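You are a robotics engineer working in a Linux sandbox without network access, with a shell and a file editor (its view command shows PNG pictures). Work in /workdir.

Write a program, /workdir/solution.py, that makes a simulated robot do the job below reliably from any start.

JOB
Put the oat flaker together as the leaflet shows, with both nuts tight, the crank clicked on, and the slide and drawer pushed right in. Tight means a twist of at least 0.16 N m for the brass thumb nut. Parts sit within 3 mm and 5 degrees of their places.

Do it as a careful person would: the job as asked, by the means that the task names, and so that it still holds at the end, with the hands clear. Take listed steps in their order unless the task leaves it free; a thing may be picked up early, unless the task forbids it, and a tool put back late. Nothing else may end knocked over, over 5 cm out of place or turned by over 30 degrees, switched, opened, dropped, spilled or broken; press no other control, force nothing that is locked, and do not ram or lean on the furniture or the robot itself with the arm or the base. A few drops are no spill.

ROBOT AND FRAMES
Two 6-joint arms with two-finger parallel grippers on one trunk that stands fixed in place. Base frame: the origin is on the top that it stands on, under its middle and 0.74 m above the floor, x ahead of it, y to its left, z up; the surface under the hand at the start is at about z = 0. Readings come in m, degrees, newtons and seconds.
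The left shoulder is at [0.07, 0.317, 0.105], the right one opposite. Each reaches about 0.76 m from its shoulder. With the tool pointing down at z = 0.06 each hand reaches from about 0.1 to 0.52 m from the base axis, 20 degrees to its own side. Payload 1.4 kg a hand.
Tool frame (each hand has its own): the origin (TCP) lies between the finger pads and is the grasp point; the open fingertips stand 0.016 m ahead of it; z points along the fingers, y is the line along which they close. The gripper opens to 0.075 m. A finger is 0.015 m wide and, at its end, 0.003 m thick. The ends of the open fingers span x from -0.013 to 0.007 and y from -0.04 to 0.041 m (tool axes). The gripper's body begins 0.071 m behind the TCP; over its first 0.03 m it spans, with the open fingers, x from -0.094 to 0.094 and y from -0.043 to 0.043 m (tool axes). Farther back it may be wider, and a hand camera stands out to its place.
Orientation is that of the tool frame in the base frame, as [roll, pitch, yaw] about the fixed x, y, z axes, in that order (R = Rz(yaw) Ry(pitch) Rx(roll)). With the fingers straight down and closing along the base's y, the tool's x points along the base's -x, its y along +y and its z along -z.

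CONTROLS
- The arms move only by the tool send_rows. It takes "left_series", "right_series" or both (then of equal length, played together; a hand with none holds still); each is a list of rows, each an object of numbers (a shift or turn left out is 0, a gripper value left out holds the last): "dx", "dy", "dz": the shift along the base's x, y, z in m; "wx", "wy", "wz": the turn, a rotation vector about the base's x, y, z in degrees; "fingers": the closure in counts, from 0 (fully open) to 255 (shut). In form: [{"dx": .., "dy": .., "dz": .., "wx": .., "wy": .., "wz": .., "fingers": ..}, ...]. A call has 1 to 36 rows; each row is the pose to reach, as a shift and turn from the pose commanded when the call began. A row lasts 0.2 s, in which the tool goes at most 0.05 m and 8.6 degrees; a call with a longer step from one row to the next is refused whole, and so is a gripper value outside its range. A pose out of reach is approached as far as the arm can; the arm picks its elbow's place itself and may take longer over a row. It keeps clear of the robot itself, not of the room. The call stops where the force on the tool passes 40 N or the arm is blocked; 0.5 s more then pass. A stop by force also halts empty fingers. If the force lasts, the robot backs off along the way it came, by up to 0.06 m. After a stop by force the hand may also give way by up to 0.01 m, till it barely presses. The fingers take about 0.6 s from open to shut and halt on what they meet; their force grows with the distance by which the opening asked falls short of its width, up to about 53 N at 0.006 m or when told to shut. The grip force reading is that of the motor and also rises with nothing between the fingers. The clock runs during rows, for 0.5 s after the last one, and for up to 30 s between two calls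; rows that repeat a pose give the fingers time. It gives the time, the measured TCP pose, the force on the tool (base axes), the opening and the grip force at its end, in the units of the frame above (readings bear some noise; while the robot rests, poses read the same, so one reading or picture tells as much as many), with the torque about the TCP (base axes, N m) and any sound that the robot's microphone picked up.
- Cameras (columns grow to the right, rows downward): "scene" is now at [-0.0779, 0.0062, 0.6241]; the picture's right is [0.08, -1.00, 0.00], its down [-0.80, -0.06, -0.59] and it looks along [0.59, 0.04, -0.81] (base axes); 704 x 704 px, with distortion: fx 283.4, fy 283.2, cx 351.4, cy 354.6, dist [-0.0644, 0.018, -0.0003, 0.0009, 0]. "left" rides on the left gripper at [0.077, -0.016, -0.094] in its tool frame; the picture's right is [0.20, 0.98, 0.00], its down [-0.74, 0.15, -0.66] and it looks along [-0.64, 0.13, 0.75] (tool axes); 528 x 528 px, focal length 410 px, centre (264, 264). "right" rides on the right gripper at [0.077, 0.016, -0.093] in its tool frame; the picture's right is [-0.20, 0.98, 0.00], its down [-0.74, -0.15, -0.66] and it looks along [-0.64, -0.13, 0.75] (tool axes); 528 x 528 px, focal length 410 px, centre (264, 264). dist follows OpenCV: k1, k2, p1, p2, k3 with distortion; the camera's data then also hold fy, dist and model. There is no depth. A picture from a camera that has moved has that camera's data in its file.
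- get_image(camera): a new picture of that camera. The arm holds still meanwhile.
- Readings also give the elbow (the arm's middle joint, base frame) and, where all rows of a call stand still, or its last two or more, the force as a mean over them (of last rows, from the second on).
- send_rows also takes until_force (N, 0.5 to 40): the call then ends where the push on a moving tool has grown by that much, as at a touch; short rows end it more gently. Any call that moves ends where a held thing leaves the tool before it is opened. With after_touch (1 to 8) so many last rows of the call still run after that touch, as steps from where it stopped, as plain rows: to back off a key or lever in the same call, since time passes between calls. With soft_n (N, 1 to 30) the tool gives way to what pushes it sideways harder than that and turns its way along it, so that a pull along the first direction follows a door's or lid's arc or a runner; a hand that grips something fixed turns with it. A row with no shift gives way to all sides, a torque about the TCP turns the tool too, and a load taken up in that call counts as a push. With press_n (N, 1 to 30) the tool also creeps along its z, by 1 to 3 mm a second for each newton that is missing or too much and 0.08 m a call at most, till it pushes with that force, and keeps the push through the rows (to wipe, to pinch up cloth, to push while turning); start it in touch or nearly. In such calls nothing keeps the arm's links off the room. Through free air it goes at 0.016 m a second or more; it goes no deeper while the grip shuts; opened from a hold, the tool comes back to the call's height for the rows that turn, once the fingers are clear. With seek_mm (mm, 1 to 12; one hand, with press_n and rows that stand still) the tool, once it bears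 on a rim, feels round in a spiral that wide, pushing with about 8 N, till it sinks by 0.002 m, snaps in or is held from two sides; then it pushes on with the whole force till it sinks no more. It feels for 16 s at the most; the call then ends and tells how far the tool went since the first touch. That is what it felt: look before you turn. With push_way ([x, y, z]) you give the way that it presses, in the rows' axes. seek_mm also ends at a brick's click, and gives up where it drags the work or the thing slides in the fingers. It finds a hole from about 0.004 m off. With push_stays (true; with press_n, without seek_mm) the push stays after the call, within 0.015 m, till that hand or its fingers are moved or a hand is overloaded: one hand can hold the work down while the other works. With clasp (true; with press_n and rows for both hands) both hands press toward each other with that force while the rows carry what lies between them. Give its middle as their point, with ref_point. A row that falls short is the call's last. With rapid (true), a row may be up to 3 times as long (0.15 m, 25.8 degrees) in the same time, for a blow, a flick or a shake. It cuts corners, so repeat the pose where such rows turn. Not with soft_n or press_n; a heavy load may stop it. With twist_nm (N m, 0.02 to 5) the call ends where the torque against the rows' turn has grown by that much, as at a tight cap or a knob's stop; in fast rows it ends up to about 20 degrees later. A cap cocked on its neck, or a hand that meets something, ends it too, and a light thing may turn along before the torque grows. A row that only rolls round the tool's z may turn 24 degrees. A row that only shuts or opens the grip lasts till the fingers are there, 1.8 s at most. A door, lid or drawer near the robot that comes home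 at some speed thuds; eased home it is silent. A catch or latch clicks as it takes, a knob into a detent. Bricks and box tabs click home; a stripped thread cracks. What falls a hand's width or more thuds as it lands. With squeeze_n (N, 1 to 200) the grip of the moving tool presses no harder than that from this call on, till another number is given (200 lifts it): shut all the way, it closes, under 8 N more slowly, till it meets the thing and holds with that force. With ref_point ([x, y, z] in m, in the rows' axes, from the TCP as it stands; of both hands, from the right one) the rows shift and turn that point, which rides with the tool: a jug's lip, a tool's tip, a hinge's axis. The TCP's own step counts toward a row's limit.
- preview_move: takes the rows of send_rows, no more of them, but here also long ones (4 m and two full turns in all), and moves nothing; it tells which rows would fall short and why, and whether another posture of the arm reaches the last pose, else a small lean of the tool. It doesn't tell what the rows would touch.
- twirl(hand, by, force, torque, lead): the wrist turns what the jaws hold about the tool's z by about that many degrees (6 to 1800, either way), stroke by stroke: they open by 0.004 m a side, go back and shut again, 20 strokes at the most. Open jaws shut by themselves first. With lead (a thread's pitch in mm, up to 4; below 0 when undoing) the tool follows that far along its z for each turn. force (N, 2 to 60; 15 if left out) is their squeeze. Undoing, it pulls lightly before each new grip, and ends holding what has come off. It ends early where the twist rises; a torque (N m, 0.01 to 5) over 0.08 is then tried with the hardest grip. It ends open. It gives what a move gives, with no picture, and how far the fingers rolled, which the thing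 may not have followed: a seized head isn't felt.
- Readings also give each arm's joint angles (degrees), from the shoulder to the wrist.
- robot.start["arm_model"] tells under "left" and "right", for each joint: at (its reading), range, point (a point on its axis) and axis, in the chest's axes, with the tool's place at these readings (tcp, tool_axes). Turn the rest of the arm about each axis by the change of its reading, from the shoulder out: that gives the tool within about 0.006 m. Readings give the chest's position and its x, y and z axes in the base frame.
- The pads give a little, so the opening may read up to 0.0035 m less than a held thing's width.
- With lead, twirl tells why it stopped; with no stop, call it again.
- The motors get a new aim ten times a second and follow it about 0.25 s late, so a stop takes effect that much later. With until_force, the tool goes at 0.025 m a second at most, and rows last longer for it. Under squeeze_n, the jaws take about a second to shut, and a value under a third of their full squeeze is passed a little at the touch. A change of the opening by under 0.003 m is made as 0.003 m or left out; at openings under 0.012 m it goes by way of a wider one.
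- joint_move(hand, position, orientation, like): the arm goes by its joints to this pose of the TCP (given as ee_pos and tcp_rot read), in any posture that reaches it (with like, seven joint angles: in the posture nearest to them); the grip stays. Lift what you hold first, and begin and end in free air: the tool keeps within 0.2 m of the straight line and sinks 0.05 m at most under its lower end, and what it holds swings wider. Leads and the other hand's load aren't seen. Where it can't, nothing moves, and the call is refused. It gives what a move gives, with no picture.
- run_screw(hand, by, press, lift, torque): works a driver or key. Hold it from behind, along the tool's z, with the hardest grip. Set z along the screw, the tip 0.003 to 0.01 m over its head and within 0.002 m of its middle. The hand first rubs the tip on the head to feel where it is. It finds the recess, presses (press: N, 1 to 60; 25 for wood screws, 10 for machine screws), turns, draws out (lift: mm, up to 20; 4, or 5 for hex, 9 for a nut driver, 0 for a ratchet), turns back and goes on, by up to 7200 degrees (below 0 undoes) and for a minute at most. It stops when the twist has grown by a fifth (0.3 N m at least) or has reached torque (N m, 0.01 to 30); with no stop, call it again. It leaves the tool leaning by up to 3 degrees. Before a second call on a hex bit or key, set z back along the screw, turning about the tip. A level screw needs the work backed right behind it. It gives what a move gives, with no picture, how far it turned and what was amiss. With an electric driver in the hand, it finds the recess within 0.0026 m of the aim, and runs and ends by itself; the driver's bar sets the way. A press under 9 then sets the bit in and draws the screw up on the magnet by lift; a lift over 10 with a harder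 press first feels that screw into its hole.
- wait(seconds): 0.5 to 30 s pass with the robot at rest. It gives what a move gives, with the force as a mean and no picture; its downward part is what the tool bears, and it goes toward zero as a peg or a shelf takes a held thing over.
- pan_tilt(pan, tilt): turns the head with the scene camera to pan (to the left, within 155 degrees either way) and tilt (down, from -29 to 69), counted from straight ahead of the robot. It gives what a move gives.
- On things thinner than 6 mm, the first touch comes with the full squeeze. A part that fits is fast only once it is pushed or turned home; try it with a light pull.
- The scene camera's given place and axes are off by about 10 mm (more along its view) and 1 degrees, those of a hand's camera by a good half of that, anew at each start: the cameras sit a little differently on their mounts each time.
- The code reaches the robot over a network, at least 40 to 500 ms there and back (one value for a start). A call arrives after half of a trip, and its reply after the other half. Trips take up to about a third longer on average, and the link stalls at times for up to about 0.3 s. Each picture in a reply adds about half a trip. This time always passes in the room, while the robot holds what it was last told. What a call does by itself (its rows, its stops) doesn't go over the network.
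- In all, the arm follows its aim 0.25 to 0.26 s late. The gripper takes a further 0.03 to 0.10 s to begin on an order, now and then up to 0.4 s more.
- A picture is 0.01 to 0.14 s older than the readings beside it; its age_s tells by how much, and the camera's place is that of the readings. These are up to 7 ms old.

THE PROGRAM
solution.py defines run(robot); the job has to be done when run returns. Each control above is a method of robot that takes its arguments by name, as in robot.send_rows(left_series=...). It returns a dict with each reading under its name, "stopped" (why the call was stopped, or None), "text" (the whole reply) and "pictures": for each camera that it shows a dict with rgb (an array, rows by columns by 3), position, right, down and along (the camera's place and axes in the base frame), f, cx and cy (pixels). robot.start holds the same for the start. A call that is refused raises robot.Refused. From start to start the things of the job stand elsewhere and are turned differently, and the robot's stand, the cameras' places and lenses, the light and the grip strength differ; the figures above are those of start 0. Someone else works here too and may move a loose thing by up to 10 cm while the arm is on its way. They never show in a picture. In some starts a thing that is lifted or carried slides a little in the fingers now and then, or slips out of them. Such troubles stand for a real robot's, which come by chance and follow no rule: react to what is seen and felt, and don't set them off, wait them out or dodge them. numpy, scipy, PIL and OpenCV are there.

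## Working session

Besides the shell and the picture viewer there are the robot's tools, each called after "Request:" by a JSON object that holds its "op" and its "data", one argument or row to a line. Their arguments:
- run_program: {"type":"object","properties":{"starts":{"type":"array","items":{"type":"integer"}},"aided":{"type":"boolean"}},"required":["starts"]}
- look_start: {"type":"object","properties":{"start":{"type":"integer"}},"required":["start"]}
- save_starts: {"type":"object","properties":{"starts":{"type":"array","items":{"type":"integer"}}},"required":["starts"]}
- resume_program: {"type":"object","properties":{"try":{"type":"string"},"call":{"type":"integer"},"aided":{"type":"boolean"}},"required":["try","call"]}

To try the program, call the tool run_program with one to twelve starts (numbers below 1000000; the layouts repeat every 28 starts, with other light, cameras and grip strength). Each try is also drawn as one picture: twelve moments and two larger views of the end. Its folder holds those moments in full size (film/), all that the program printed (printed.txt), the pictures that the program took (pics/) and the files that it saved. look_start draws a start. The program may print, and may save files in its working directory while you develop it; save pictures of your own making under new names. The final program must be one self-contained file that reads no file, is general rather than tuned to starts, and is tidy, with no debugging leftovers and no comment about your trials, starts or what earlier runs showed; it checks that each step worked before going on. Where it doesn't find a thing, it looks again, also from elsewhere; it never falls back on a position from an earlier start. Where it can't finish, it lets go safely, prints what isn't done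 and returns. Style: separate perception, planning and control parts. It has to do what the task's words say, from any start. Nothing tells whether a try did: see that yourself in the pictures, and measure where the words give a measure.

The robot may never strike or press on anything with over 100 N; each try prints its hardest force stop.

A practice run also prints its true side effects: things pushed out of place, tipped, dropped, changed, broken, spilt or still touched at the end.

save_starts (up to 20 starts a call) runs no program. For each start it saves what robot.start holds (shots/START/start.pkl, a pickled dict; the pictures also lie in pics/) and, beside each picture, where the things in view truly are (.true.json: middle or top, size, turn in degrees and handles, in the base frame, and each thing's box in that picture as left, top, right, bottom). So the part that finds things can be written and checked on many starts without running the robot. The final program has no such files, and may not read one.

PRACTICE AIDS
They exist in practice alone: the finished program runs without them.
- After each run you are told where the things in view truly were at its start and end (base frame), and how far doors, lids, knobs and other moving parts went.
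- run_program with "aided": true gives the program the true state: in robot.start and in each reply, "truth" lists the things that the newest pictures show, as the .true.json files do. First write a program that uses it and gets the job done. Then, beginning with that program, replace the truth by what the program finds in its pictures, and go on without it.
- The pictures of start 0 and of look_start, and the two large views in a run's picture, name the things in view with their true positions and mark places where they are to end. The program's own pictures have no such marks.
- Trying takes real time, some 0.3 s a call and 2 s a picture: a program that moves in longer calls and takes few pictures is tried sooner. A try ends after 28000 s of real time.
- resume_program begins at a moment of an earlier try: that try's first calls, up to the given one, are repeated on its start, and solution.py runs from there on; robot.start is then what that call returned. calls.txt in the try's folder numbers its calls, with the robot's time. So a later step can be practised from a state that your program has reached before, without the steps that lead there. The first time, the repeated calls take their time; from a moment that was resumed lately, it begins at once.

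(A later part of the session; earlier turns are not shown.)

```bash
cd /workdir; cat src/h_planning.py src/h_seats.py
```

```text
# =====================================================================================
# Planning: room around the arms, paths, places to look from, grasps
# =====================================================================================

LINK_RADII = np.array([0.05, 0.055, 0.045, 0.045, 0.045, 0.045])


def link_points(links):
    shoulder, elbow, pitch, wrist = links.transpose(1, 0, 2)
    return np.stack([(shoulder + elbow) / 2, elbow, (2 * elbow + pitch) / 3, (elbow + 2 * pitch) / 3, pitch, wrist], 1)


def placed_points(poses, spheres):
    return np.einsum("nij,sj->nsi", poses[:, :3, :3], spheres[:, :3]) + poses[:, None, :3, 3]


class Space:
    """The room that one arm has: the table, all things but the skipped ones, and the other arm.

    The robot itself keeps its hands well away from its own body; the guarded spheres of the hand and the
    posts stand for that.
    """

    FAR = 0.06
    GUARDED = np.array([(-20, 0, -50, 127), (94, 0, -74, 76), (-65, 0, -117, 134)]) * MM

    def __init__(self, world, arm, skip=(), alone=False):
        self.arm, self.kin = arm, arm.kin
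        self.bodies = [(thing.shape, inverse(thing.pose), thing.middle) for thing in world.things
                       if thing.holder is not arm and thing not in skip]
        other = world.other(arm)
        T, links = other.kin.chain(other.joints)
        feet = [(*a.kin.mount[:2, 3], z, 0.06) for a in world.arms for z in (0.02, 0.09)]
        spheres = other.spheres()
        self.balls = np.array(feet) if alone else np.vstack([
            feet, np.c_[link_points(links)[0], LINK_RADII], np.c_[placed_points(T, spheres)[0], spheres[:, 3]][spheres[:, 3] > 0.003]])
        self.posts = [(a.kin.mount[:3, 3], 0.088 * Z, 0.0) for a in world.arms]
        self.posts += [(-0.095 * X, 0.7 * Z, -0.005), (0 * X, 0.072 * Z, -0.024)]
        if not alone:
            self.posts.append((links[0, 0], links[0, 1] - links[0, 0], -0.015))

    def guard_room(self, poses):
        points, gaps = placed_points(poses, self.GUARDED), []
        for foot, span, radius in self.posts:
            nearest = foot + np.clip((points - foot) @ span / (span @ span), 0, 1)[..., None] * span
            gaps.append(np.linalg.norm(points - nearest, axis=2) - self.GUARDED[:, 3] - radius)
        return np.interp(np.min(gaps, axis=(0, 2)), [-0.03, -0.02, 0, 0.025, 0.07], [-0.01, 0.0005, 0.001, 0.01, self.FAR])

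    def distance(self, points, radii):
        """The least gap for each row of spheres."""
        flat, radii = points.reshape(-1, 3), np.tile(radii, len(points))
        gap = np.minimum(flat[:, 2] - radii, self.FAR)
        tree = cKDTree(flat, balanced_tree=False, compact_nodes=False)
        for shape, back, middle in self.bodies:
            near = np.array(tree.query_ball_point(middle, shape.radius + 2 * self.FAR), int)
            local = apply(back, flat[near])
            beyond = np.maximum(np.maximum(shape.low - local, local - shape.high), 0)
            close = np.sqrt((beyond * beyond).sum(1)) - radii[near] < gap[near]
            near = near[close]
            gap[near] = np.minimum(gap[near], shape.distance(local[close]) - radii[near])
        low, high = flat.min(0) - 2 * self.FAR, flat.max(0) + 2 * self.FAR
        for ball in self.balls[((self.balls[:, :3] > low - 0.06) & (self.balls[:, :3] < high + 0.06)).all(1)]:
            away = flat - ball[:3]
            gap = np.minimum(gap, np.sqrt((away * away).sum(1)) - radii - ball[3])
        return gap.reshape(len(points), -1).min(1)

    def room(self, joints, spheres):
        """The least gap that the arm, with these spheres for its hand, has at each row of joints."""
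        T, links = self.kin.chain(joints)
        hand, arm = placed_points(T, spheres), link_points(links)
        gap = self.distance(np.concatenate([hand, arm[:, 1:]], 1), np.r_[spheres[:, 3], LINK_RADII[1:]])
        for centre in (arm[:, 0], arm[:, 1]):
            gap = np.minimum(gap, (np.linalg.norm(hand - centre[:, None], axis=2) - spheres[:, 3] - 0.05).min(1))
        return np.minimum(gap, self.guard_room(T))


class PathPlanner:
    """Finds joint paths for one arm, whose hand and load are given as spheres in the tool frame."""

    def __init__(self, space, spheres):
        self.space, self.kin, self.spheres = space, space.kin, spheres
        self.random = np.random.default_rng(0)

    def room(self, joints):
        return self.space.room(joints, self.spheres)

    @staticmethod
    def _line(a, b):
        return a + (b - a) * np.linspace(0, 1, int(np.abs((b - a) * [1, 1, 1, 0.7, 0.6, 0.4]).max() / 1.5) + 2)[:, None]

    def path(self, start, goal, margin):
        """Joint rows from start to goal that keep the margin, save where they leave and arrive."""
        ends = np.array([start, goal])
        end_room = self.room(ends) - 0.003
        end_tips = self.kin.chain(ends)[0][:, :3, 3]

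        def free(a, b):
            rows = self._line(a, b)
            away = np.linalg.norm(self.kin.chain(rows)[0][:, None, :3, 3] - end_tips, axis=2)
            needed = np.minimum(margin, (end_room + 0.2 * away).min(1))
            return all((self.room(rows[part]) >= needed[part]).all() for part in (slice(1, None, 5), slice(None)))

        if free(start, goal):
            return self._line(start, goal)
        route = self._shortest([start, goal] + self._via_points(start, goal, margin), free)
        return None if route is None else np.vstack([self._line(a, b) for a, b in zip(route, route[1:])])

    def _via_points(self, start, goal, margin):
        found = []
        for q in (start, goal):
            T = self.kin.tool_pose(q)
            backed = [T @ shift(z=-d) for d in (0.04, 0.08)] + [lifted(T, d) for d in (0.03, 0.06, 0.1)]
            joints, slack = self.kin.solve(backed + [shift(x=-d) @ T for d in (0.03, 0.06)])
            found += list(joints[slack > 0])
        for part in np.linspace(0, 1, 5):
            q = start + part * (goal - start)
            found += [q - [0, up, bend, 0, 0, 0] for up, bend in ((8, 8), (15, 5), (5, 20), (20, 25), (35, 10), (25, -15))]
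            found += list(q + self.random.normal([0, -12, -12, 0, 0, 0], [15, 15, 15, 15, 10, 10], (5, 6)))
        found = np.clip(found, self.kin.low + 2, self.kin.high - 2)
        found[:, 2] = np.maximum(found[:, 2], 32)
        return list(found[self.room(found) > margin / 2])

    @staticmethod
    def _shortest(nodes, free):
        """Cheapest route from node 0 to node 1; edges are only tested when a route needs them."""
        nodes = np.array(nodes)
        cost = np.linalg.norm((nodes[:, None] - nodes) * [1, 1, 1, 0.6, 0.6, 0.4], axis=2) + 5
        tested = set()
        for _ in range(300):
            total, before = dijkstra(cost, indices=0, return_predecessors=True)
            if not np.isfinite(total[1]):
                return None
            route = [1]
            while route[-1] != 0:
                route.append(before[route[-1]])
            for edge in zip(route, route[1:]):
                if edge not in tested and not free(nodes[edge[0]], nodes[edge[1]]):
                    cost[edge] = cost[edge[::-1]] = 0
                    break
                tested.update((edge, edge[::-1]))
            else:
                return nodes[route[::-1]]
        return None


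VIEW_TURNS = np.array([turn(Z, yaw) @ turn(Y, -pitch) @ turn(X, lean) @ FINGERS_DOWN for yaw in range(-180, 180, 15)
                       for pitch in range(-30, 61, 10) for lean in range(-45, 46, 15)])


def viewpoints(world, arm, target, distance, elevation, azimuth=None, room=0.02, skip=(), limit=3):
    """Tool poses from which the hand's camera sees the target, the best first.

    The camera should look down by the elevation and, if one is given, toward the azimuth.
    """
    ranges = distance * np.array([1.0, 1.15, 1.35])
    poses = np.repeat(VIEW_TURNS, len(ranges), axis=0)
    ranges = np.tile(ranges, len(VIEW_TURNS))
    sight = poses[:, :3, :3] @ arm.camera[:3, :3] @ unit([0, -0.17, 1])
    eyes = target - sight * ranges[:, None]
    poses[:, :3, 3] = eyes - poses[:, :3, :3] @ arm.camera[:3, 3]
    q, slack = arm.kin.solve(poses)
    cost = np.abs(np.degrees(np.arcsin(-sight[:, 2])) - elevation) + 60 * (ranges / distance - 1)
    cost += 0.04 * np.abs(q - arm.joints).sum(1) + 0.1 * np.abs(q[:, 4] - 90)
    if azimuth is not None:
        cost += 0.7 * np.abs(wrap(np.degrees(np.arctan2(sight[:, 1], sight[:, 0])) - azimuth))
    order = np.flatnonzero(slack > 3)
    order = order[np.argsort(cost[order])]
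    space, spheres, found = Space(world, arm), arm.spheres(), []
    hiding = Space(world, arm, skip, alone=True)
    for batch in np.array_split(order, max(1, len(order) // 25)):
        if len(batch) == 0 or len(found) >= limit:
            break
        batch = batch[space.room(q[batch], spheres) > room]
        for i in batch:
            line = eyes[i] + np.linspace(0, 0.88, 25)[:, None] * (target - eyes[i])
            if len(found) < limit and hiding.distance(line[None], np.zeros(len(line)))[0] > 0.004:
                found.append(poses[i])
    return found


def paced(kin, joints, room):
    """Thins a dense joint path out to rows of one time step each, shorter where there is little room."""
    poses = kin.chain(joints)[0]
    moves = np.diff(poses[:, :3, 3], axis=0)
    turned = Rotation.from_matrix(poses[1:, :3, :3] @ poses[:-1, :3, :3].transpose(0, 2, 1)).magnitude()
    lengths = np.maximum(np.linalg.norm(moves, axis=1), 0.33 * turned)
    time = np.r_[0, np.cumsum(lengths / np.clip(0.012 + 0.9 * np.minimum(room[1:], room[:-1]), 0.012, 0.044) + 1e-9)]
    ticks = np.linspace(0, time[-1], int(time[-1]) + 2)[1:]
    return np.stack([np.interp(ticks, time, column) for column in joints.T], 1)


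class Stop:
    """A pose of a thing where it is taken or left.

    way is the shift that takes the open hand clear of there, and gap is how far each finger opens.
    The route lists poses that the thing passes through in the hand, the farthest first.
    """

    def __init__(self, place, way, gap, route=None):
        self.place, self.way, self.gap = place, np.asarray(way, float), gap
        self.route = route or [pose(way) @ place]


Move = collections.namedtuple("Move", "arm grasp source target")


def table_stop(thing, place):
    height = np.ptp(apply(place, thing.shape.corners)[:, 2])
    return Stop(place, Z * (0.012 + min(height, 0.022)), 0.006)


class Grasping:
    """Rates the grasps of one thing, for one arm."""

    def __init__(self, world, arm, thing):
        self.arm, self.kind = arm, thing.kind
        self.space = Space(world, arm, [thing], alone=True)
        self.known = {}

    def costs(self, stop):
        """What each grasp costs at a stop, as far as is known; infinite where it cannot be done."""
        if stop not in self.known:
            tools = stop.place @ self.kind.grasps
            q, slack = self.arm.kin.solve(tools)
            camera = tools[:, 2] @ self.arm.nominal_camera[:, 3]
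            able = (slack > 2.5) & (camera > 0.022) & (self.space.guard_room(tools) > 0)
            for T in self.arm.refused:
                able &= (np.abs(tools - T)[:, :3] * [3, 3, 3, 30]).max(axis=(1, 2)) > 1
            for place in stop.route + [pose(stop.way) @ stop.place]:
                slack[able] = np.minimum(slack[able], self.arm.kin.solve(place @ self.kind.grasps[able])[1])
                able &= slack > 2.5
            lean = np.degrees(np.arccos(np.clip(-tools[:, 2, 2], -1, 1)))
            cost = self.kind.costs / 2 + 0.3 * np.maximum(10 - slack, 0) + 0.02 * np.abs(q[:, 4] - 90) + 0.03 * lean
            self.known[stop] = np.where(able, cost, np.inf), set()
        return self.known[stop][0]

    def check(self, stop, grasp):
        """Adds the cost for want of room to one grasp; tells whether that was still to do."""
        costs, checked = self.known[stop]
        if grasp in checked:
            return False
        checked.add(grasp)
        tool = stop.place @ self.kind.grasps[grasp]
        joints = self.arm.kin.solve([pose(stop.way * part) @ tool for part in (0, 0.3, 0.6, 1)])[0]
        room = self.space.room(joints, self.arm.spheres(self.kind.widths[grasp] + 2 * stop.gap)).min()
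        if room > 0 and len(stop.route) > 1:
            joints = self.arm.kin.solve(np.array(stop.route) @ self.kind.grasps[grasp])[0]
            room = min(room, self.space.room(joints, self.arm.spheres(self.kind.widths[grasp])).min())
        costs[grasp] += np.inf if room < 0.0005 else 1500 * max(0.003 - room, 0) + 150 * max(0.01 - room, 0)
        return True


def cheapest_moves(graspings, source, targets, halts=(), limit=np.inf, direct=True):
    """The cheapest chain of moves from the source to a target, by way of halts on the table; or None."""
    stops = [source, *halts, *targets]
    first_target, size = 1 + len(halts), len(graspings[0].kind.grasps)

    def row(k):
        return np.concatenate([grasping.costs(stops[k]) for grasping in graspings])

    costs = np.array([row(k) for k in range(len(stops))])
    links = np.array([(costs + costs[k]).min(1) for k in range(len(stops))]) + 10
    for _ in range(1200):
        links[first_target:] = np.inf
        links[0, first_target:] += 0 if direct else np.inf
        total, before = dijkstra(links, indices=0, return_predecessors=True)
        chain = [first_target + int(np.argmin(total[first_target:]))]
        if not total[chain[0]] < limit:
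            return None
        while chain[0] != 0:
            chain.insert(0, before[chain[0]])
        moves, changed = [], set()
        for a, b in zip(chain, chain[1:]):
            which, grasp = divmod(int(np.argmin(costs[a] + costs[b])), size)
            moves.append(Move(graspings[which].arm, grasp, stops[a], stops[b]))
            changed.update(k for k in (a, b) if graspings[which].check(stops[k], grasp))
        if not changed:
            return moves
        for k in changed:
            costs[k] = row(k)
            links[k] = links[:, k] = (costs + costs[k]).min(1) + 10
    return None


def free_spots(world, thing, count=6):
    """Points on the table, within easy reach and apart from each other, where a thing has room."""
    spots = np.array([(x, y, 0.0) for x in np.arange(0.14, 0.47, 0.02) for y in np.arange(-0.5, 0.51, 0.02)])
    others = [other for other in world.things if other is not thing]
    others += [obstacle(world.frame.place, (-100, 70), (-155, -80), (0, 130))]
    room = np.min([np.min([other.shape.distance(apply(inverse(other.pose), spots + [0, 0, z])) for other in others], 0)
                   for z in (0.005, 0.05, 0.1)], axis=0) - thing.shape.radius
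    reach = np.array([np.linalg.norm(spots - arm.kin.mount[:3, 3], axis=1) for arm in world.arms])
    merit = np.minimum(room, 0.08) - 0.5 * np.abs(reach.min(0) - 0.3) + 0.03 * (reach.max(0) < 0.42)
    merit[(room < 0.012) | (reach.min(0) < 0.2)] = -np.inf
    chosen = []
    while len(chosen) < count and np.isfinite(merit.max()):
        chosen.append(spots[np.argmax(merit)])
        merit[np.linalg.norm(spots - chosen[-1], axis=1) < 0.1] = -np.inf
    return chosen


def table_halts(world, thing):
    kind = thing.kind
    return [table_stop(thing, kind.at(spot, yaw, lying)) for spot in free_spots(world, thing)
            for lying in kind.lying[:1] for yaw in kind.yaws(lying, 22.5)]


def plan_moves(world, thing, targets):
    """Moves that bring a loose thing to one of the targets, setting it down on the way if need be."""
    graspings = [Grasping(world, arm, thing) for arm in world.arms]
    source = table_stop(thing, thing.place)
    moves = cheapest_moves(graspings, source, targets, limit=26)
    if moves is None:
        moves = cheapest_moves(graspings, source, targets, table_halts(world, thing))
    return moves


def plan_detour(world, thing, targets):
    """Moves that begin by setting a loose thing down elsewhere."""
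    graspings = [Grasping(world, arm, thing) for arm in world.arms]
    source, halts = table_stop(thing, thing.place), table_halts(world, thing)
    return cheapest_moves(graspings, source, targets, halts, direct=False) or cheapest_moves(graspings, source, halts)


def turning_strokes(world, nut, step=8):
    """The arm, and its tool poses in the nut's frame, for the longest clockwise stroke round a nut."""
    best = (-np.inf, None, None)
    for arm in world.arms:
        space = Space(world, arm, [nut], alone=True)
        outward = np.degrees(np.arctan2(*(nut.middle - arm.kin.mount[:3, 3])[1::-1])) - yaw_of(nut.place)
        for lean in (10, 15, 20, 25, 30, 35):
            grasp = shift(z=0.008) @ turn(Y, -lean) @ FINGERS_DOWN @ shift(z=-FINGERTIP)
            tools = np.array([turn(Z, outward - angle) @ grasp for angle in np.arange(-7, 8) * step])
            joints, slack = arm.kin.solve(nut.place @ tools)
            able = (slack > 4) & (space.room(joints, arm.spheres(0.034)) > 0.002)
            runs, count = ndimage.label(able)
            if count:
                tools = tools[runs == np.argmax(np.bincount(runs[able]))]
                best = max(best, (len(tools) * step - lean, arm, tools), key=lambda row: row[0])
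    return best[1:]


def in_the_way(world, zone, places, but):
    """The loose parts that a shape would come close to in any of some poses."""
    points = placed_points(np.array(places), zone.spheres).reshape(-1, 3)
    return [thing for thing in world.things if thing.kind.name in WEIGHTS and not thing.fitted and thing is not but
            and thing.shape.distance(apply(inverse(thing.pose), points)).min() < 0.008]


PUSH_POINT = np.array([0.001, 0, FINGERTIP])


def pushing_poses(world, thing, point, stroke, most=60):
    """Arms with their tool poses from which shut fingertips can push a point of a thing by the stroke; the best first."""
    along = unit(stroke)
    rotations = np.array([turn(Z, yaw) @ turn(Y, -pitch) @ FINGERS_DOWN @ turn(Z, roll) for yaw in range(-180, 180, 15)
                          for pitch in range(10, 91, 10) for roll in range(-180, 180, 30)])
    slant = np.degrees(np.arccos(np.clip(rotations[:, :3, 2] @ along, -1, 1)))
    tools, slant = pose(point) @ rotations[slant <= most] @ pose(-PUSH_POINT), slant[slant <= most]
    found = []
    for arm in world.arms:
        spheres, able, cost = arm.spheres(0), np.arange(len(tools)), slant.copy()
        around, pushed = Space(world, arm, [thing], alone=True), spheres[spheres[:, 2] < 0.005]
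        for step in (-0.02 * along, 0 * along, stroke / 2, stroke):
            joints, slack = arm.kin.solve(pose(step) @ tools[able])
            able, joints = able[slack > 5], joints[slack > 5]
            if len(able):
                room = around.room(joints, spheres)
                own = placed_points(inverse(thing.pose) @ tools[able], pushed)
                own = (thing.shape.distance(own.reshape(-1, 3)).reshape(len(able), -1) - pushed[:, 3]).min(1)
                cost[able] += 800 * np.maximum(0.012 - room, 0) + 0.5 * np.maximum(12 - slack[slack > 5], 0)
                able = able[(room > 0.003) & (own > 0.002)]
        found += [(cost[k], arm, tools[k]) for k in able]
    return [row[1:] for row in sorted(found, key=lambda row: row[0])[:3]]
# =====================================================================================
# Planning: the places of the parts in the flaker, and the ways into them
# =====================================================================================

AXLE_HEIGHT, CLAMP_TOP, GUARD_TOP = SLOT_FLOOR + 9.6, CHEEK_TOP + 17, GROOVE_FLOOR + 60
THREAD_LENGTH, THREAD_PITCH = 6.5, 1.0


class Seat(Stop):
    """The place of a part, given in millimetres in the axes of what takes it, and the way into it.

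    The part goes in by the depth along inward.  The entry lists shifts, and turns about its leading edge,
    from the pose in which that edge is at the mouth: the first hovers over it and the last is well in.
    The hand lets go where the part is still out by so much; the rest is a push.
    """

    def __init__(self, base, origin, alike, inward, depth, edge, entry, out=0, way=(0, 0, 30), gap=3, push=0.0, view=None):
        self.axes, self.edge = base[:3, :3], apply(base, np.add(origin, edge) * MM)
        self.inward, self.depth, self.entry = self.axes @ inward, depth * MM, np.array(entry, float)
        self.home, self.push, self.view = base @ pose(np.array(origin) * MM) @ alike, push, view
        route = [pose(-0.012 * self.inward) @ self.at(self.entry[0]), self.at(self.entry[2]), self.at(self.entry[-1])]
        super().__init__(self.out_by(out * MM), self.axes @ way * MM, gap * MM, route)

    def out_by(self, length):
        return pose(-length * self.inward) @ self.home

    def at(self, row):
        moved = self.edge + self.axes @ row[:3] * MM - self.depth * self.inward
        return pose(moved) @ turn(self.axes @ row[3:], 1.0) @ pose(-self.edge) @ self.home

    def out(self, place):
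        """How far the leading edge of a part in this pose still has to go."""
        return (self.edge - apply(place @ inverse(self.home), self.edge)) @ self.inward


def slot_entry(inward, side, tilt, offset, weave):
    """Dips one edge into a slot, sweeps it to the wall on that side, weaves along it and sets the part straight."""
    rows = [(-offset, -4, 0, 1), (-offset, 0, 0, 1), (-offset, 2.6, 0, 1), (-offset / 2, 2.8, 0, 1), (0.5, 3, 0, 1),
            (3.5, 3.2, 0, 1), (4, 3.4, 0.6, 1), (4, 3.6, 1, 1), (4, 3.8, 0, 1), (4, 4, -1, 0.9), (4, 5, 0, 0.7),
            (4, 6.5, 0.4, 0.5), (3, 8.5, -0.3, 0.3), (2, 10.5, 0, 0.15)]
    across = np.cross(side, inward)
    return [np.r_[side * sweep + inward * into + across * weave * off, across * tilt * part] for sweep, into, off, part in rows]


def corner_entry(inward, sides, tilts, offsets, deep):
    """Dips one corner in, sweeps it into the corner of the hole, and takes out the second tilt, then the first."""
    rows = [(-1, -1, -4, 1, 1), (-1, -1, 0, 1, 1), (-1, -1, 2.5, 1, 1), (0, 0, 3, 1, 1), (3, 3, 3.3, 1, 1),
            (4, 4, 3.6, 1, 0.65), (4, 4, 3.8, 1, 0.3), (4, 3, 4, 1, -0.1), (4, 2, 4.5, 0.8, -0.2), (4, 0, 5.5, 0.6, 0),
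            (3, -1, 7, 0.4, 0), (2, 1, 9, 0.2, 0), (1, 0, 12, 0.05, 0), (0, 0, 15, 0, 0)]
    rows, sides = np.array(rows), np.array(sides)
    sweeps = np.where(np.arange(len(rows))[:, None] < 3, -np.array(offsets), rows[:, :2])
    return np.c_[sweeps @ sides + np.outer(np.minimum(rows[:, 2], deep), inward), rows[:, 3:] * tilts @ np.cross(sides, inward)]


def peg_entry(inward, side, tilt, deep):
    """Hooks the low rim of a hole over a peg, draws it against the peg from that side and sets the part straight."""
    rows = [(1.5, -4, 1), (1.5, -1, 1), (1.5, 1, 1), (1, 2.2, 1), (-1.5, 2.6, 1), (-4, 3, 1), (-5, 3.5, 0.8),
            (-4, 4.5, 0.5), (-2, 0.7 * deep, 0.25), (0, deep, 0)]
    return [np.r_[side * sweep + inward * into, np.cross(side, inward) * tilt * part] for sweep, into, part in rows]


def straight_entry(inward, deep):
    return [np.r_[inward * into, 0, 0, 0] for into in (-4, 0, deep / 3, 2 * deep / 3, deep)]


def bush_seats(frame, end, side):
    return [Seat(frame, (end * SLOT_X, side * STUD_Y, SLOT_FLOOR), alike, -Z, CHEEK_TOP - SLOT_FLOOR, 8 * end * X,
                 slot_entry(-Z, end * X, 18, 4.5, 5)) for alike in HALF_TURNS]


def roller_seats(frame, end, name):
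    return [Seat(frame, (end * SLOT_X, 0, AXLE_HEIGHT), alike, -Z, 17, -4 * Z, straight_entry(-Z, 11), gap=2)
            for alike in KINDS[name].alike]


def guard_seats(frame, end):
    return [Seat(frame, (end * GROOVE_X, 0, GROOVE_FLOOR), alike, -Z, CHEEK_TOP - GROOVE_FLOOR, (-1.9, 43.5 * side, 0),
                 corner_entry(-Z, (-X, side * Y), (24, 6), (1.9, 1.8), 15), gap=2) for alike in HALF_TURNS for side in BOTH]


def clamp_seats(frame, side):
    return [Seat(frame, (0, side * STUD_Y, CHEEK_TOP), alike, -Z, STUD_TOP - CHEEK_TOP, (0, 0, 0), peg_entry(-Z, -X, 12, 9))
            for alike in HALF_TURNS]


def nut_seats(frame, side):
    return [Seat(frame, (0, side * STUD_Y, CLAMP_TOP), alike, -Z, STUD_TOP - CLAMP_TOP, (0, 0, 0), straight_entry(-Z, 7),
                 out=THREAD_LENGTH, gap=4) for alike in KINDS["nut"].alike]


def crank_seats(frame):
    return [Seat(frame, (-SLOT_X, -80, AXLE_HEIGHT), spin, Y, 12, (0, 0, 0), peg_entry(Y, spin[:3, 2], 10, 7),
                 way=22 * spin[:3, 0] * np.sign(spin[2, 0] + 0.5 * spin[0, 0]), gap=4, push=2.0) for spin in turns(Y, 15)]


def hopper_seats(frame):
    return [Seat(frame, (0, 0, GUARD_TOP), np.eye(4), -Z, 31, (0, 0, -6), straight_entry(-Z, 33), way=(0, 0, 22), gap=5,
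                 view=(0.2, 15, 45))]


def slide_seats(hopper):
    return [Seat(hopper, (-42.1, 0, MOUTH[0] + 0.5), np.eye(4), X, 78, (78, 25.5 * side, 3.5 * (level > 0)),
                 corner_entry(X, (level * Z, side * Y), (15, 8), (1.8, 3), 15), out=35, way=(-15, 0, 20))
            for side in BOTH for level in BOTH]


def drawer_seats(frame):
    return [Seat(frame, (-CHEEK_END, 0, BASE_TOP + 1.5), np.eye(4), X, 91.2, (91.2, 38.3 * side, 0),
                 np.array(slot_entry(X, side * Y, 8, 5, 0)) * [2, 1, 1, 1, 1, 1] + [0, 0, 2, 0, 0, 0], out=50,
                 way=(-4, 0, 18))
            for side in BOTH]


def lid_seats(hopper):
    return [Seat(hopper, (0, 0, HOPPER_TOP), alike, -Z, 5, (-53, 53 * side, -5), corner_entry(-Z, (-X, side * Y), (5, 4), (2.5, 2.5), 6.5),
                 way=(-15, 0, 15)) for alike in KINDS["lid"].alike for side in BOTH]
```

```bash
cd /workdir; cat src/i_control.py src/j_skills.py
```

```text
# =====================================================================================
# Control: one arm, with its friction and its errors made up for
# =====================================================================================


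class Trouble(Exception):
    """A step has failed; it may be worth trying again."""


class Arm:
    """Poses here are where the tool truly is, as far as the cameras have shown."""

    FRICTION = np.array([0.27, 0.33, 0.44, 0.38, 0.32, 0.26])
    BACKLASH = np.array([0.13, 0.02, 0.0, 0.0, 0.0, 0.02])
    STIFFNESS = np.array([80, 80, 80, 10, 10, 10.0])
    FULL_OPENING = 0.075

    def __init__(self, robot, side):
        self.robot, self.side = robot, side
        self.nominal = Kinematics(robot.start["arm_model"][side])
        self.kin = Kinematics(self.nominal.description, Kinematics.USUAL_ERRORS)
        self.heading, self.correction = np.zeros((2, 6))
        self.weight, self.centre, self.refused = 0.0, np.zeros(3), []
        self.note(robot.start)
        self.nominal_camera = self.camera = inverse(self.read_pose) @ camera_pose(robot.start["pictures"][side])
        self.command, self.aim, self.adrift = self.read_pose, self.joints, np.inf

    def note(self, reply):
        rotation = Rotation.from_euler("xyz", reply[self.side + "_tcp_rot"], degrees=True).as_matrix()
        self.read_pose = pose(reply[self.side + "_ee_pos"], rotation)
        self.force = np.array(reply[self.side + "_ft_force"])
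        self.torque = np.array(reply[self.side + "_wrist_torque"])
        self.opening, self.heard, self.reply = reply[self.side + "_width"], str(reply.get("heard") or ""), reply

    @property
    def joints(self):
        return self.nominal.solve(self.read_pose)[0][0] - self.BACKLASH * self.heading

    @property
    def pose(self):
        return displaced(self.kin.tool_pose(self.joints), self.correction)

    @property
    def goal(self):
        """The pose that the arm was last sent to."""
        return displaced(self.kin.tool_pose(self.aim), self.correction)

    @property
    def twist(self):
        """The torque that holds back the tool's roll, from how far that joint trails its command."""
        return self.STIFFNESS[5] * np.radians(self.aim[5] - self.joints[5]) * self.heading[5]

    def spheres(self, opening=None):
        opening = self.opening if opening is None else min(opening, self.FULL_OPENING)
        return hand_spheres(int(round(opening / MM)), int(self.nominal_camera[1, 3] / MM))

    def joints_for(self, poses):
        joints, slack = self.kin.solve([displaced(T, -self.correction) for T in poses])
        if slack.min() < -1:
            raise Trouble("the %s arm cannot reach" % self.side)
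        return joints

    def bracing(self, joints, force, point):
        """By how much the joints' commands must lead for a point of the tool to push with a force."""
        places = self.kin.chain(joints + np.vstack([np.zeros(6), 0.01 * np.eye(6)]))[0] @ np.r_[point, 1]
        levers = (places[1:, :3] - places[0, :3]) / np.radians(0.01)
        return np.degrees(levers @ force / self.STIFFNESS)

    def _commands(self, joints, leads):
        """The poses to send, and for each the row of joints that it belongs to."""
        ahead = []
        for q, lead in zip(joints, leads):
            self.heading = np.clip(self.heading + (q - self.aim) / 0.12, -1, 1)
            self.aim = q
            ahead.append(q + self.FRICTION * self.heading + lead)
        commands = [(self.command, 0)]
        for k, T in enumerate(self.nominal.chain(ahead)[0]):
            commands += [(step, k) for step in between(commands[-1][0], T, 0.049, 8.4)]
        return commands[1:]

    def play(self, joints, opening=None, forces=None, point=(0, 0, 0), **options):
        """Leads the arm through rows of joints, pushing with the forces; gives the reason if it was stopped."""
        leads = np.zeros((len(joints), 6))
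        if forces is not None:
            leads += [self.bracing(q, f, point) for q, f in zip(joints, np.broadcast_to(forces, (len(joints), 3)))]
        if self.weight:
            leads += [self.bracing(q, self.weight * Z, self.centre) for q in joints]
        grips = [{} if width is None else {"fingers": float(np.clip(255 * (1 - width / self.FULL_OPENING), 0, 255))}
                 for width in np.broadcast_to(opening, len(joints))]
        commands = self._commands(joints, leads)
        for first in range(0, len(commands), 36):
            part = commands[first:first + 36]
            rows = [dict(zip(("dx", "dy", "dz", "wx", "wy", "wz"), map(float, difference(self.command, T))), **grips[k])
                    for T, k in part]
            self.note(self.robot.send_rows(**{self.side + "_series": rows}, **options))
            self.command, self.adrift = part[-1][0], self.adrift + 1
            short = self.reply.get(self.side + " hand out of reach, approached as far as the arm can")
            if short:
                self.refused.append(self.goal)
            if self.reply["stopped"] or short:
                self.take_reading_as_command()
                self.adrift = np.inf
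                return self.reply["stopped"] or short
        return None

    def take_reading_as_command(self):
        self.heading = np.zeros(6)
        self.command, self.aim = self.read_pose, self.joints

    def anchor(self):
        """In free air, names the commanded pose outright, since stops and long chains of shifts leave it in doubt."""
        if self.adrift < 8:
            return
        angles = Rotation.from_matrix(self.command[:3, :3]).as_euler("xyz", degrees=True)
        try:
            self.note(self.robot.joint_move(hand=self.side, position=self.command[:3, 3].tolist(), orientation=angles.tolist(),
                                            like=list(self.reply[self.side + "_joint angles"])))
            self.adrift = 0
        except self.robot.Refused:
            pass

    def through(self, poses, **options):
        return self.play(self.joints_for(poses), **options)

    def line(self, T, step=0.02, **options):
        return self.through(between(self.goal, T, step, 300 * step), **options)

    def fingers(self, opening, **options):
        return self.play([self.aim], opening, **options)

    def settle(self, T, **options):
        """Moves straight to a pose, slowly at the end so that the joints do not overshoot."""
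        step = difference(T, self.goal)
        length = max(norm(step[:3]), norm(step[3:]) / 400, 1e-6)
        left = [d for d in (0.0, 0.002, 0.005, 0.01, 0.018, *np.arange(0.03, length, 0.02)) if d < length]
        return self.through([displaced(T, step * d / length) for d in left[::-1]], **options)
# =====================================================================================
# Control: travelling and looking
# =====================================================================================


ASIDE, BEHIND = (85, -5, 85, 60, 90, 0), (135, 20, 60, 80, 90, 0)


class Motion:
    """Takes the arms through free air."""

    def __init__(self, robot):
        self.robot = robot
        self.left, self.right = self.arms = Arm(robot, "left"), Arm(robot, "right")
        self.world = World(self.arms)
        self.margin, self.watcher = 0.04, None

    @staticmethod
    def must(stopped):
        if stopped:
            raise Trouble("an arm was stopped: " + stopped)

    def carried_spheres(self, arm, opening=None):
        spheres, load = arm.spheres(max(arm.opening, opening or 0)), self.world.load(arm)
        spheres = spheres[(spheres[:, 3] > 0.0055) | (spheres[:, 2] > 0.012) | (np.abs(spheres[:, 2]) < 0.003)]
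        if load is None:
            return spheres
        return np.vstack([spheres, np.c_[apply(load.grip, load.shape.spheres[:, :3]), load.shape.spheres[:, 3]]])

    def path(self, arm, joints, opening=None):
        planner = PathPlanner(Space(self.world, arm), self.carried_spheres(arm, opening))
        for margin in (self.margin, self.margin / 2):
            rows = planner.path(arm.aim, joints, margin)
            if rows is not None:
                return paced(arm.kin, rows, planner.room(rows))
        return None

    def travel_joints(self, arm, joints, opening=None):
        rows = self.path(arm, joints, opening)
        if rows is None:
            raise Trouble("no free way for the %s arm" % arm.side)
        self.must(arm.play(rows, opening))
        arm.anchor()

    def travel(self, arm, T, opening=None):
        """Takes a hand to a pose; the other arm makes room, unless one of the two is to watch the other."""
        if self.watcher is None:
            self.park(self.world.other(arm))
        if norm(difference(arm.goal, T) * [1, 1, 1, 0.003, 0.003, 0.003]) > 0.12:
            arm.correction = np.zeros(6)
        self.travel_joints(arm, arm.joints_for([T])[0], opening)

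    def park(self, arm, postures=(ASIDE, BEHIND)):
        """Folds an arm away into the first of the postures, unless it is in one of them."""
        postures = [np.array(posture, float) * [1 if arm is self.left else -1, 1, 1, 1, 1, 1] for posture in postures]
        if all(np.abs(arm.aim - joints).max() > 3 for joints in postures):
            arm.correction = np.zeros(6)
            self.travel_joints(arm, postures[0])

    def rise(self):
        """Draws both hands up and back from where they begin, before anything is known of the table."""
        for arm in self.arms:
            arm.play(np.linspace(arm.aim, np.r_[arm.aim[0], ASIDE[1:]], 12)[1:], Arm.FULL_OPENING)
            self.park(arm, [BEHIND])

    def nearer_arms(self, point):
        return sorted(self.arms, key=lambda arm: norm(arm.kin.mount[:3, 3] - point))


class Looking(Motion):
    """Brings the cameras to bear on things."""

    def __init__(self, robot):
        super().__init__(robot)
        self.cameras = Cameras(robot, self.world)

    def look(self, arm, target, distance, elevation, azimuth=None, skip=()):
        """A picture of the target by a hand's camera, or None if that hand has no view of it."""
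        opening = None if self.world.load(arm) else Arm.FULL_OPENING
        for T in viewpoints(self.world, arm, target, distance, elevation, azimuth, self.margin, skip):
            try:
                self.travel(arm, T, opening)
            except Trouble:
                continue
            return self.cameras.of_hand(arm)
        return None

    def overview(self, pan=0):
        for arm in self.arms:
            self.park(arm, [BEHIND])
        return self.cameras.of_head(pan)

    def survey(self):
        """Finds out what stands where, and how the arms and the cameras differ from their readings."""
        self.rise()
        for pan in (0, 25, -25):
            picture = self.overview(pan)
            Stocktaking(self.world, picture).find_all()
            if all(self.world.named(kind.name) for kind in KINDS.values()):
                break
        if not self.world.named("frame"):
            raise Trouble("the frame is not to be seen")
        self.world.frame = self.world.named("frame")[0]
        self.world.things.append(obstacle(shift(self.world.table[1, 0]), (40, 100), (-900, 900), (0, 900)))
        self.calibrate()
        self.cameras.align_head(picture)

    def calibrate(self):
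        """Looks at the frame from several sides with each hand, to learn where the hands truly are."""
        calibration, frame = Calibration(self.world), self.world.frame
        for arm, side in zip(self.arms, BOTH):
            self.margin, mounted = 0.045, 0.0
            for distance, elevation, azimuth in ((0.26, 35, 45), (0.2, 25, 80), (0.2, 55, 120), (0.2, 15, 15),
                                                 (0.3, 55, 70), (0.17, 25, 45), (0.2, 50, 0)):
                picture = self.look(arm, apply(frame.place, [0, 0, 0.09]), distance, elevation, -side * azimuth, [frame])
                if picture is None:
                    continue
                if mounted < 0.85:
                    mounted, arm.camera = max((mounted, arm.camera), camera_on_hand(arm, picture), key=lambda p: p[0])
                    picture = self.cameras.of_hand(arm)
                spreads = np.array([0.008] * 3 + [2.5] * 3)
                support, T = find_anyhow(picture, FRAME, inverse(picture.pose) @ frame.place, spreads, 90)
                if support > 0.55:
                    calibration.add(arm, T)
                    self.margin = 0.035
            if len(calibration.sightings[arm]) < 3:
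                raise Trouble("the %s hand cannot make out the frame" % arm.side)
        self.margin = 0.02

    def locate(self, thing, reach=0.03):
        """Looks at a loose thing from nearby, and fixes its pose and those of its neighbours."""
        for arm in self.nearer_arms(thing.middle):
            picture = self.look(arm, thing.middle, 0.14 + 1.5 * thing.shape.radius, 50, skip=[thing])
            if picture is None:
                continue
            found = find_on_table(self.world, picture, thing, thing.kind.yaws(thing.place, 7.5), reach)
            if found: show(found, "locate " + thing.kind.name)  #D
            if found and found.support[thing] > 0.5:
                found.accept()
                self.refresh_near(picture, thing)
                return thing.kind.name != "hopper" or self.find_slot(thing, picture)
        return False

    def find_slot(self, hopper, picture):
        """Settles at which end the hopper has its slot; but for that it looks the same both ways round."""
        views = [(arm, end) for arm in self.nearer_arms(hopper.middle) for end in BOTH]
        views.sort(key=lambda view: view[1] * hopper.place[:3, 0] @ unit(hopper.middle - view[0].kin.mount[:3, 3]))
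        while True:
            for end in BOTH * (picture is not None):
                darkness = slot_darkness(self.world, picture, hopper, end)
                log("slot", end, darkness)  #D
                if darkness is not None and not 0.1 < darkness < 0.25:
                    if (darkness > 0.1) == (end > 0):
                        hopper.place = hopper.place @ turn(Z, 180)
                    return True
            if not views:
                return False
            arm, end = views.pop(0)
            picture = self.look(arm, apply(hopper.place, [0.048 * end, 0, 0.022]), 0.2, 30, yaw_of(hopper.place) + 90 * (1 + end))
            if picture is not None:
                find_again(self.world, picture, hopper).accept()

    def refresh_near(self, picture, thing):
        for other in self.world.things:
            loose = other.kind.name in KINDS and other is not self.world.frame and not other.fitted and not other.holder
            if loose and other is not thing and norm(other.middle - thing.middle) < other.shape.radius + 0.15:
                found = Adjustment(self.world, [picture], {other: ON_TABLE}, reaches=(24, 10, 5, 3, 2, 2))
                if found.support[other] > 0.55 and found.count[other] > 40:
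                    other.place = found.poses[other]

    def search(self, kind, last_seen=None):
        """Looks for a missing thing: where it was last seen, from the head, and behind what stands tall."""
        count = len(self.world.named(kind.name))

        def found_in(picture):
            if picture is not None:
                Stocktaking(self.world, picture).find([kind], tumbled=True, least=0.9)
            return len(self.world.named(kind.name)) > count

        def found_near(spot):
            return any(found_in(self.look(arm, spot * [1, 1, 0] + 0.02 * Z, 0.28, 65)) for arm in self.nearer_arms(spot))

        picture = self.overview()
        if found_in(picture) or last_seen is not None and found_near(last_seen):
            return True
        tall = [thing for thing in self.world.things if thing.kind.name in KINDS and 0.04 < thing.top < 0.26]
        tops = [thing.middle * [1, 1, 0] + Z * thing.top for thing in sorted(tall, key=lambda each: -each.top)]
        return any(found_near(picture.on_table(picture.project(apply(inverse(picture.pose), top)))) for top in tops)

    def sight(self, thing, anchored=True):
        """Fixes where a held thing is in the hand and, near the flaker, where the hand is."""
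        pictures = [self.cameras.of_hand(arm) for arm in (thing.holder, self.watcher) if arm]
        seen = find_in_hand(self.world, pictures, thing, self.world.landmarks() * anchored)
        show(seen, "sight")  #D
        return seen.support[thing]

    def watch(self, thing, seat):
        """Has the free hand look on from its side as a held part goes into its seat."""
        self.watcher = self.world.other(thing.holder)
        distance, elevation, azimuth = seat.view
        azimuth = yaw_of(self.world.frame.place) + (azimuth if self.watcher is self.right else -azimuth)
        mouth = seat.edge - (seat.depth + 0.005) * seat.inward
        if self.look(self.watcher, mouth, distance, elevation, azimuth, [thing] + [t for t in self.world.things if t.fitted]) is None:
            self.watcher = None

    def steady(self, arm):
        """Fixes where an empty hand is against the flaker."""
        seen = Adjustment(self.world, [self.cameras.of_hand(arm)], {}, self.world.landmarks())
        seen.accept()
        show(seen, "steady")  #D
```

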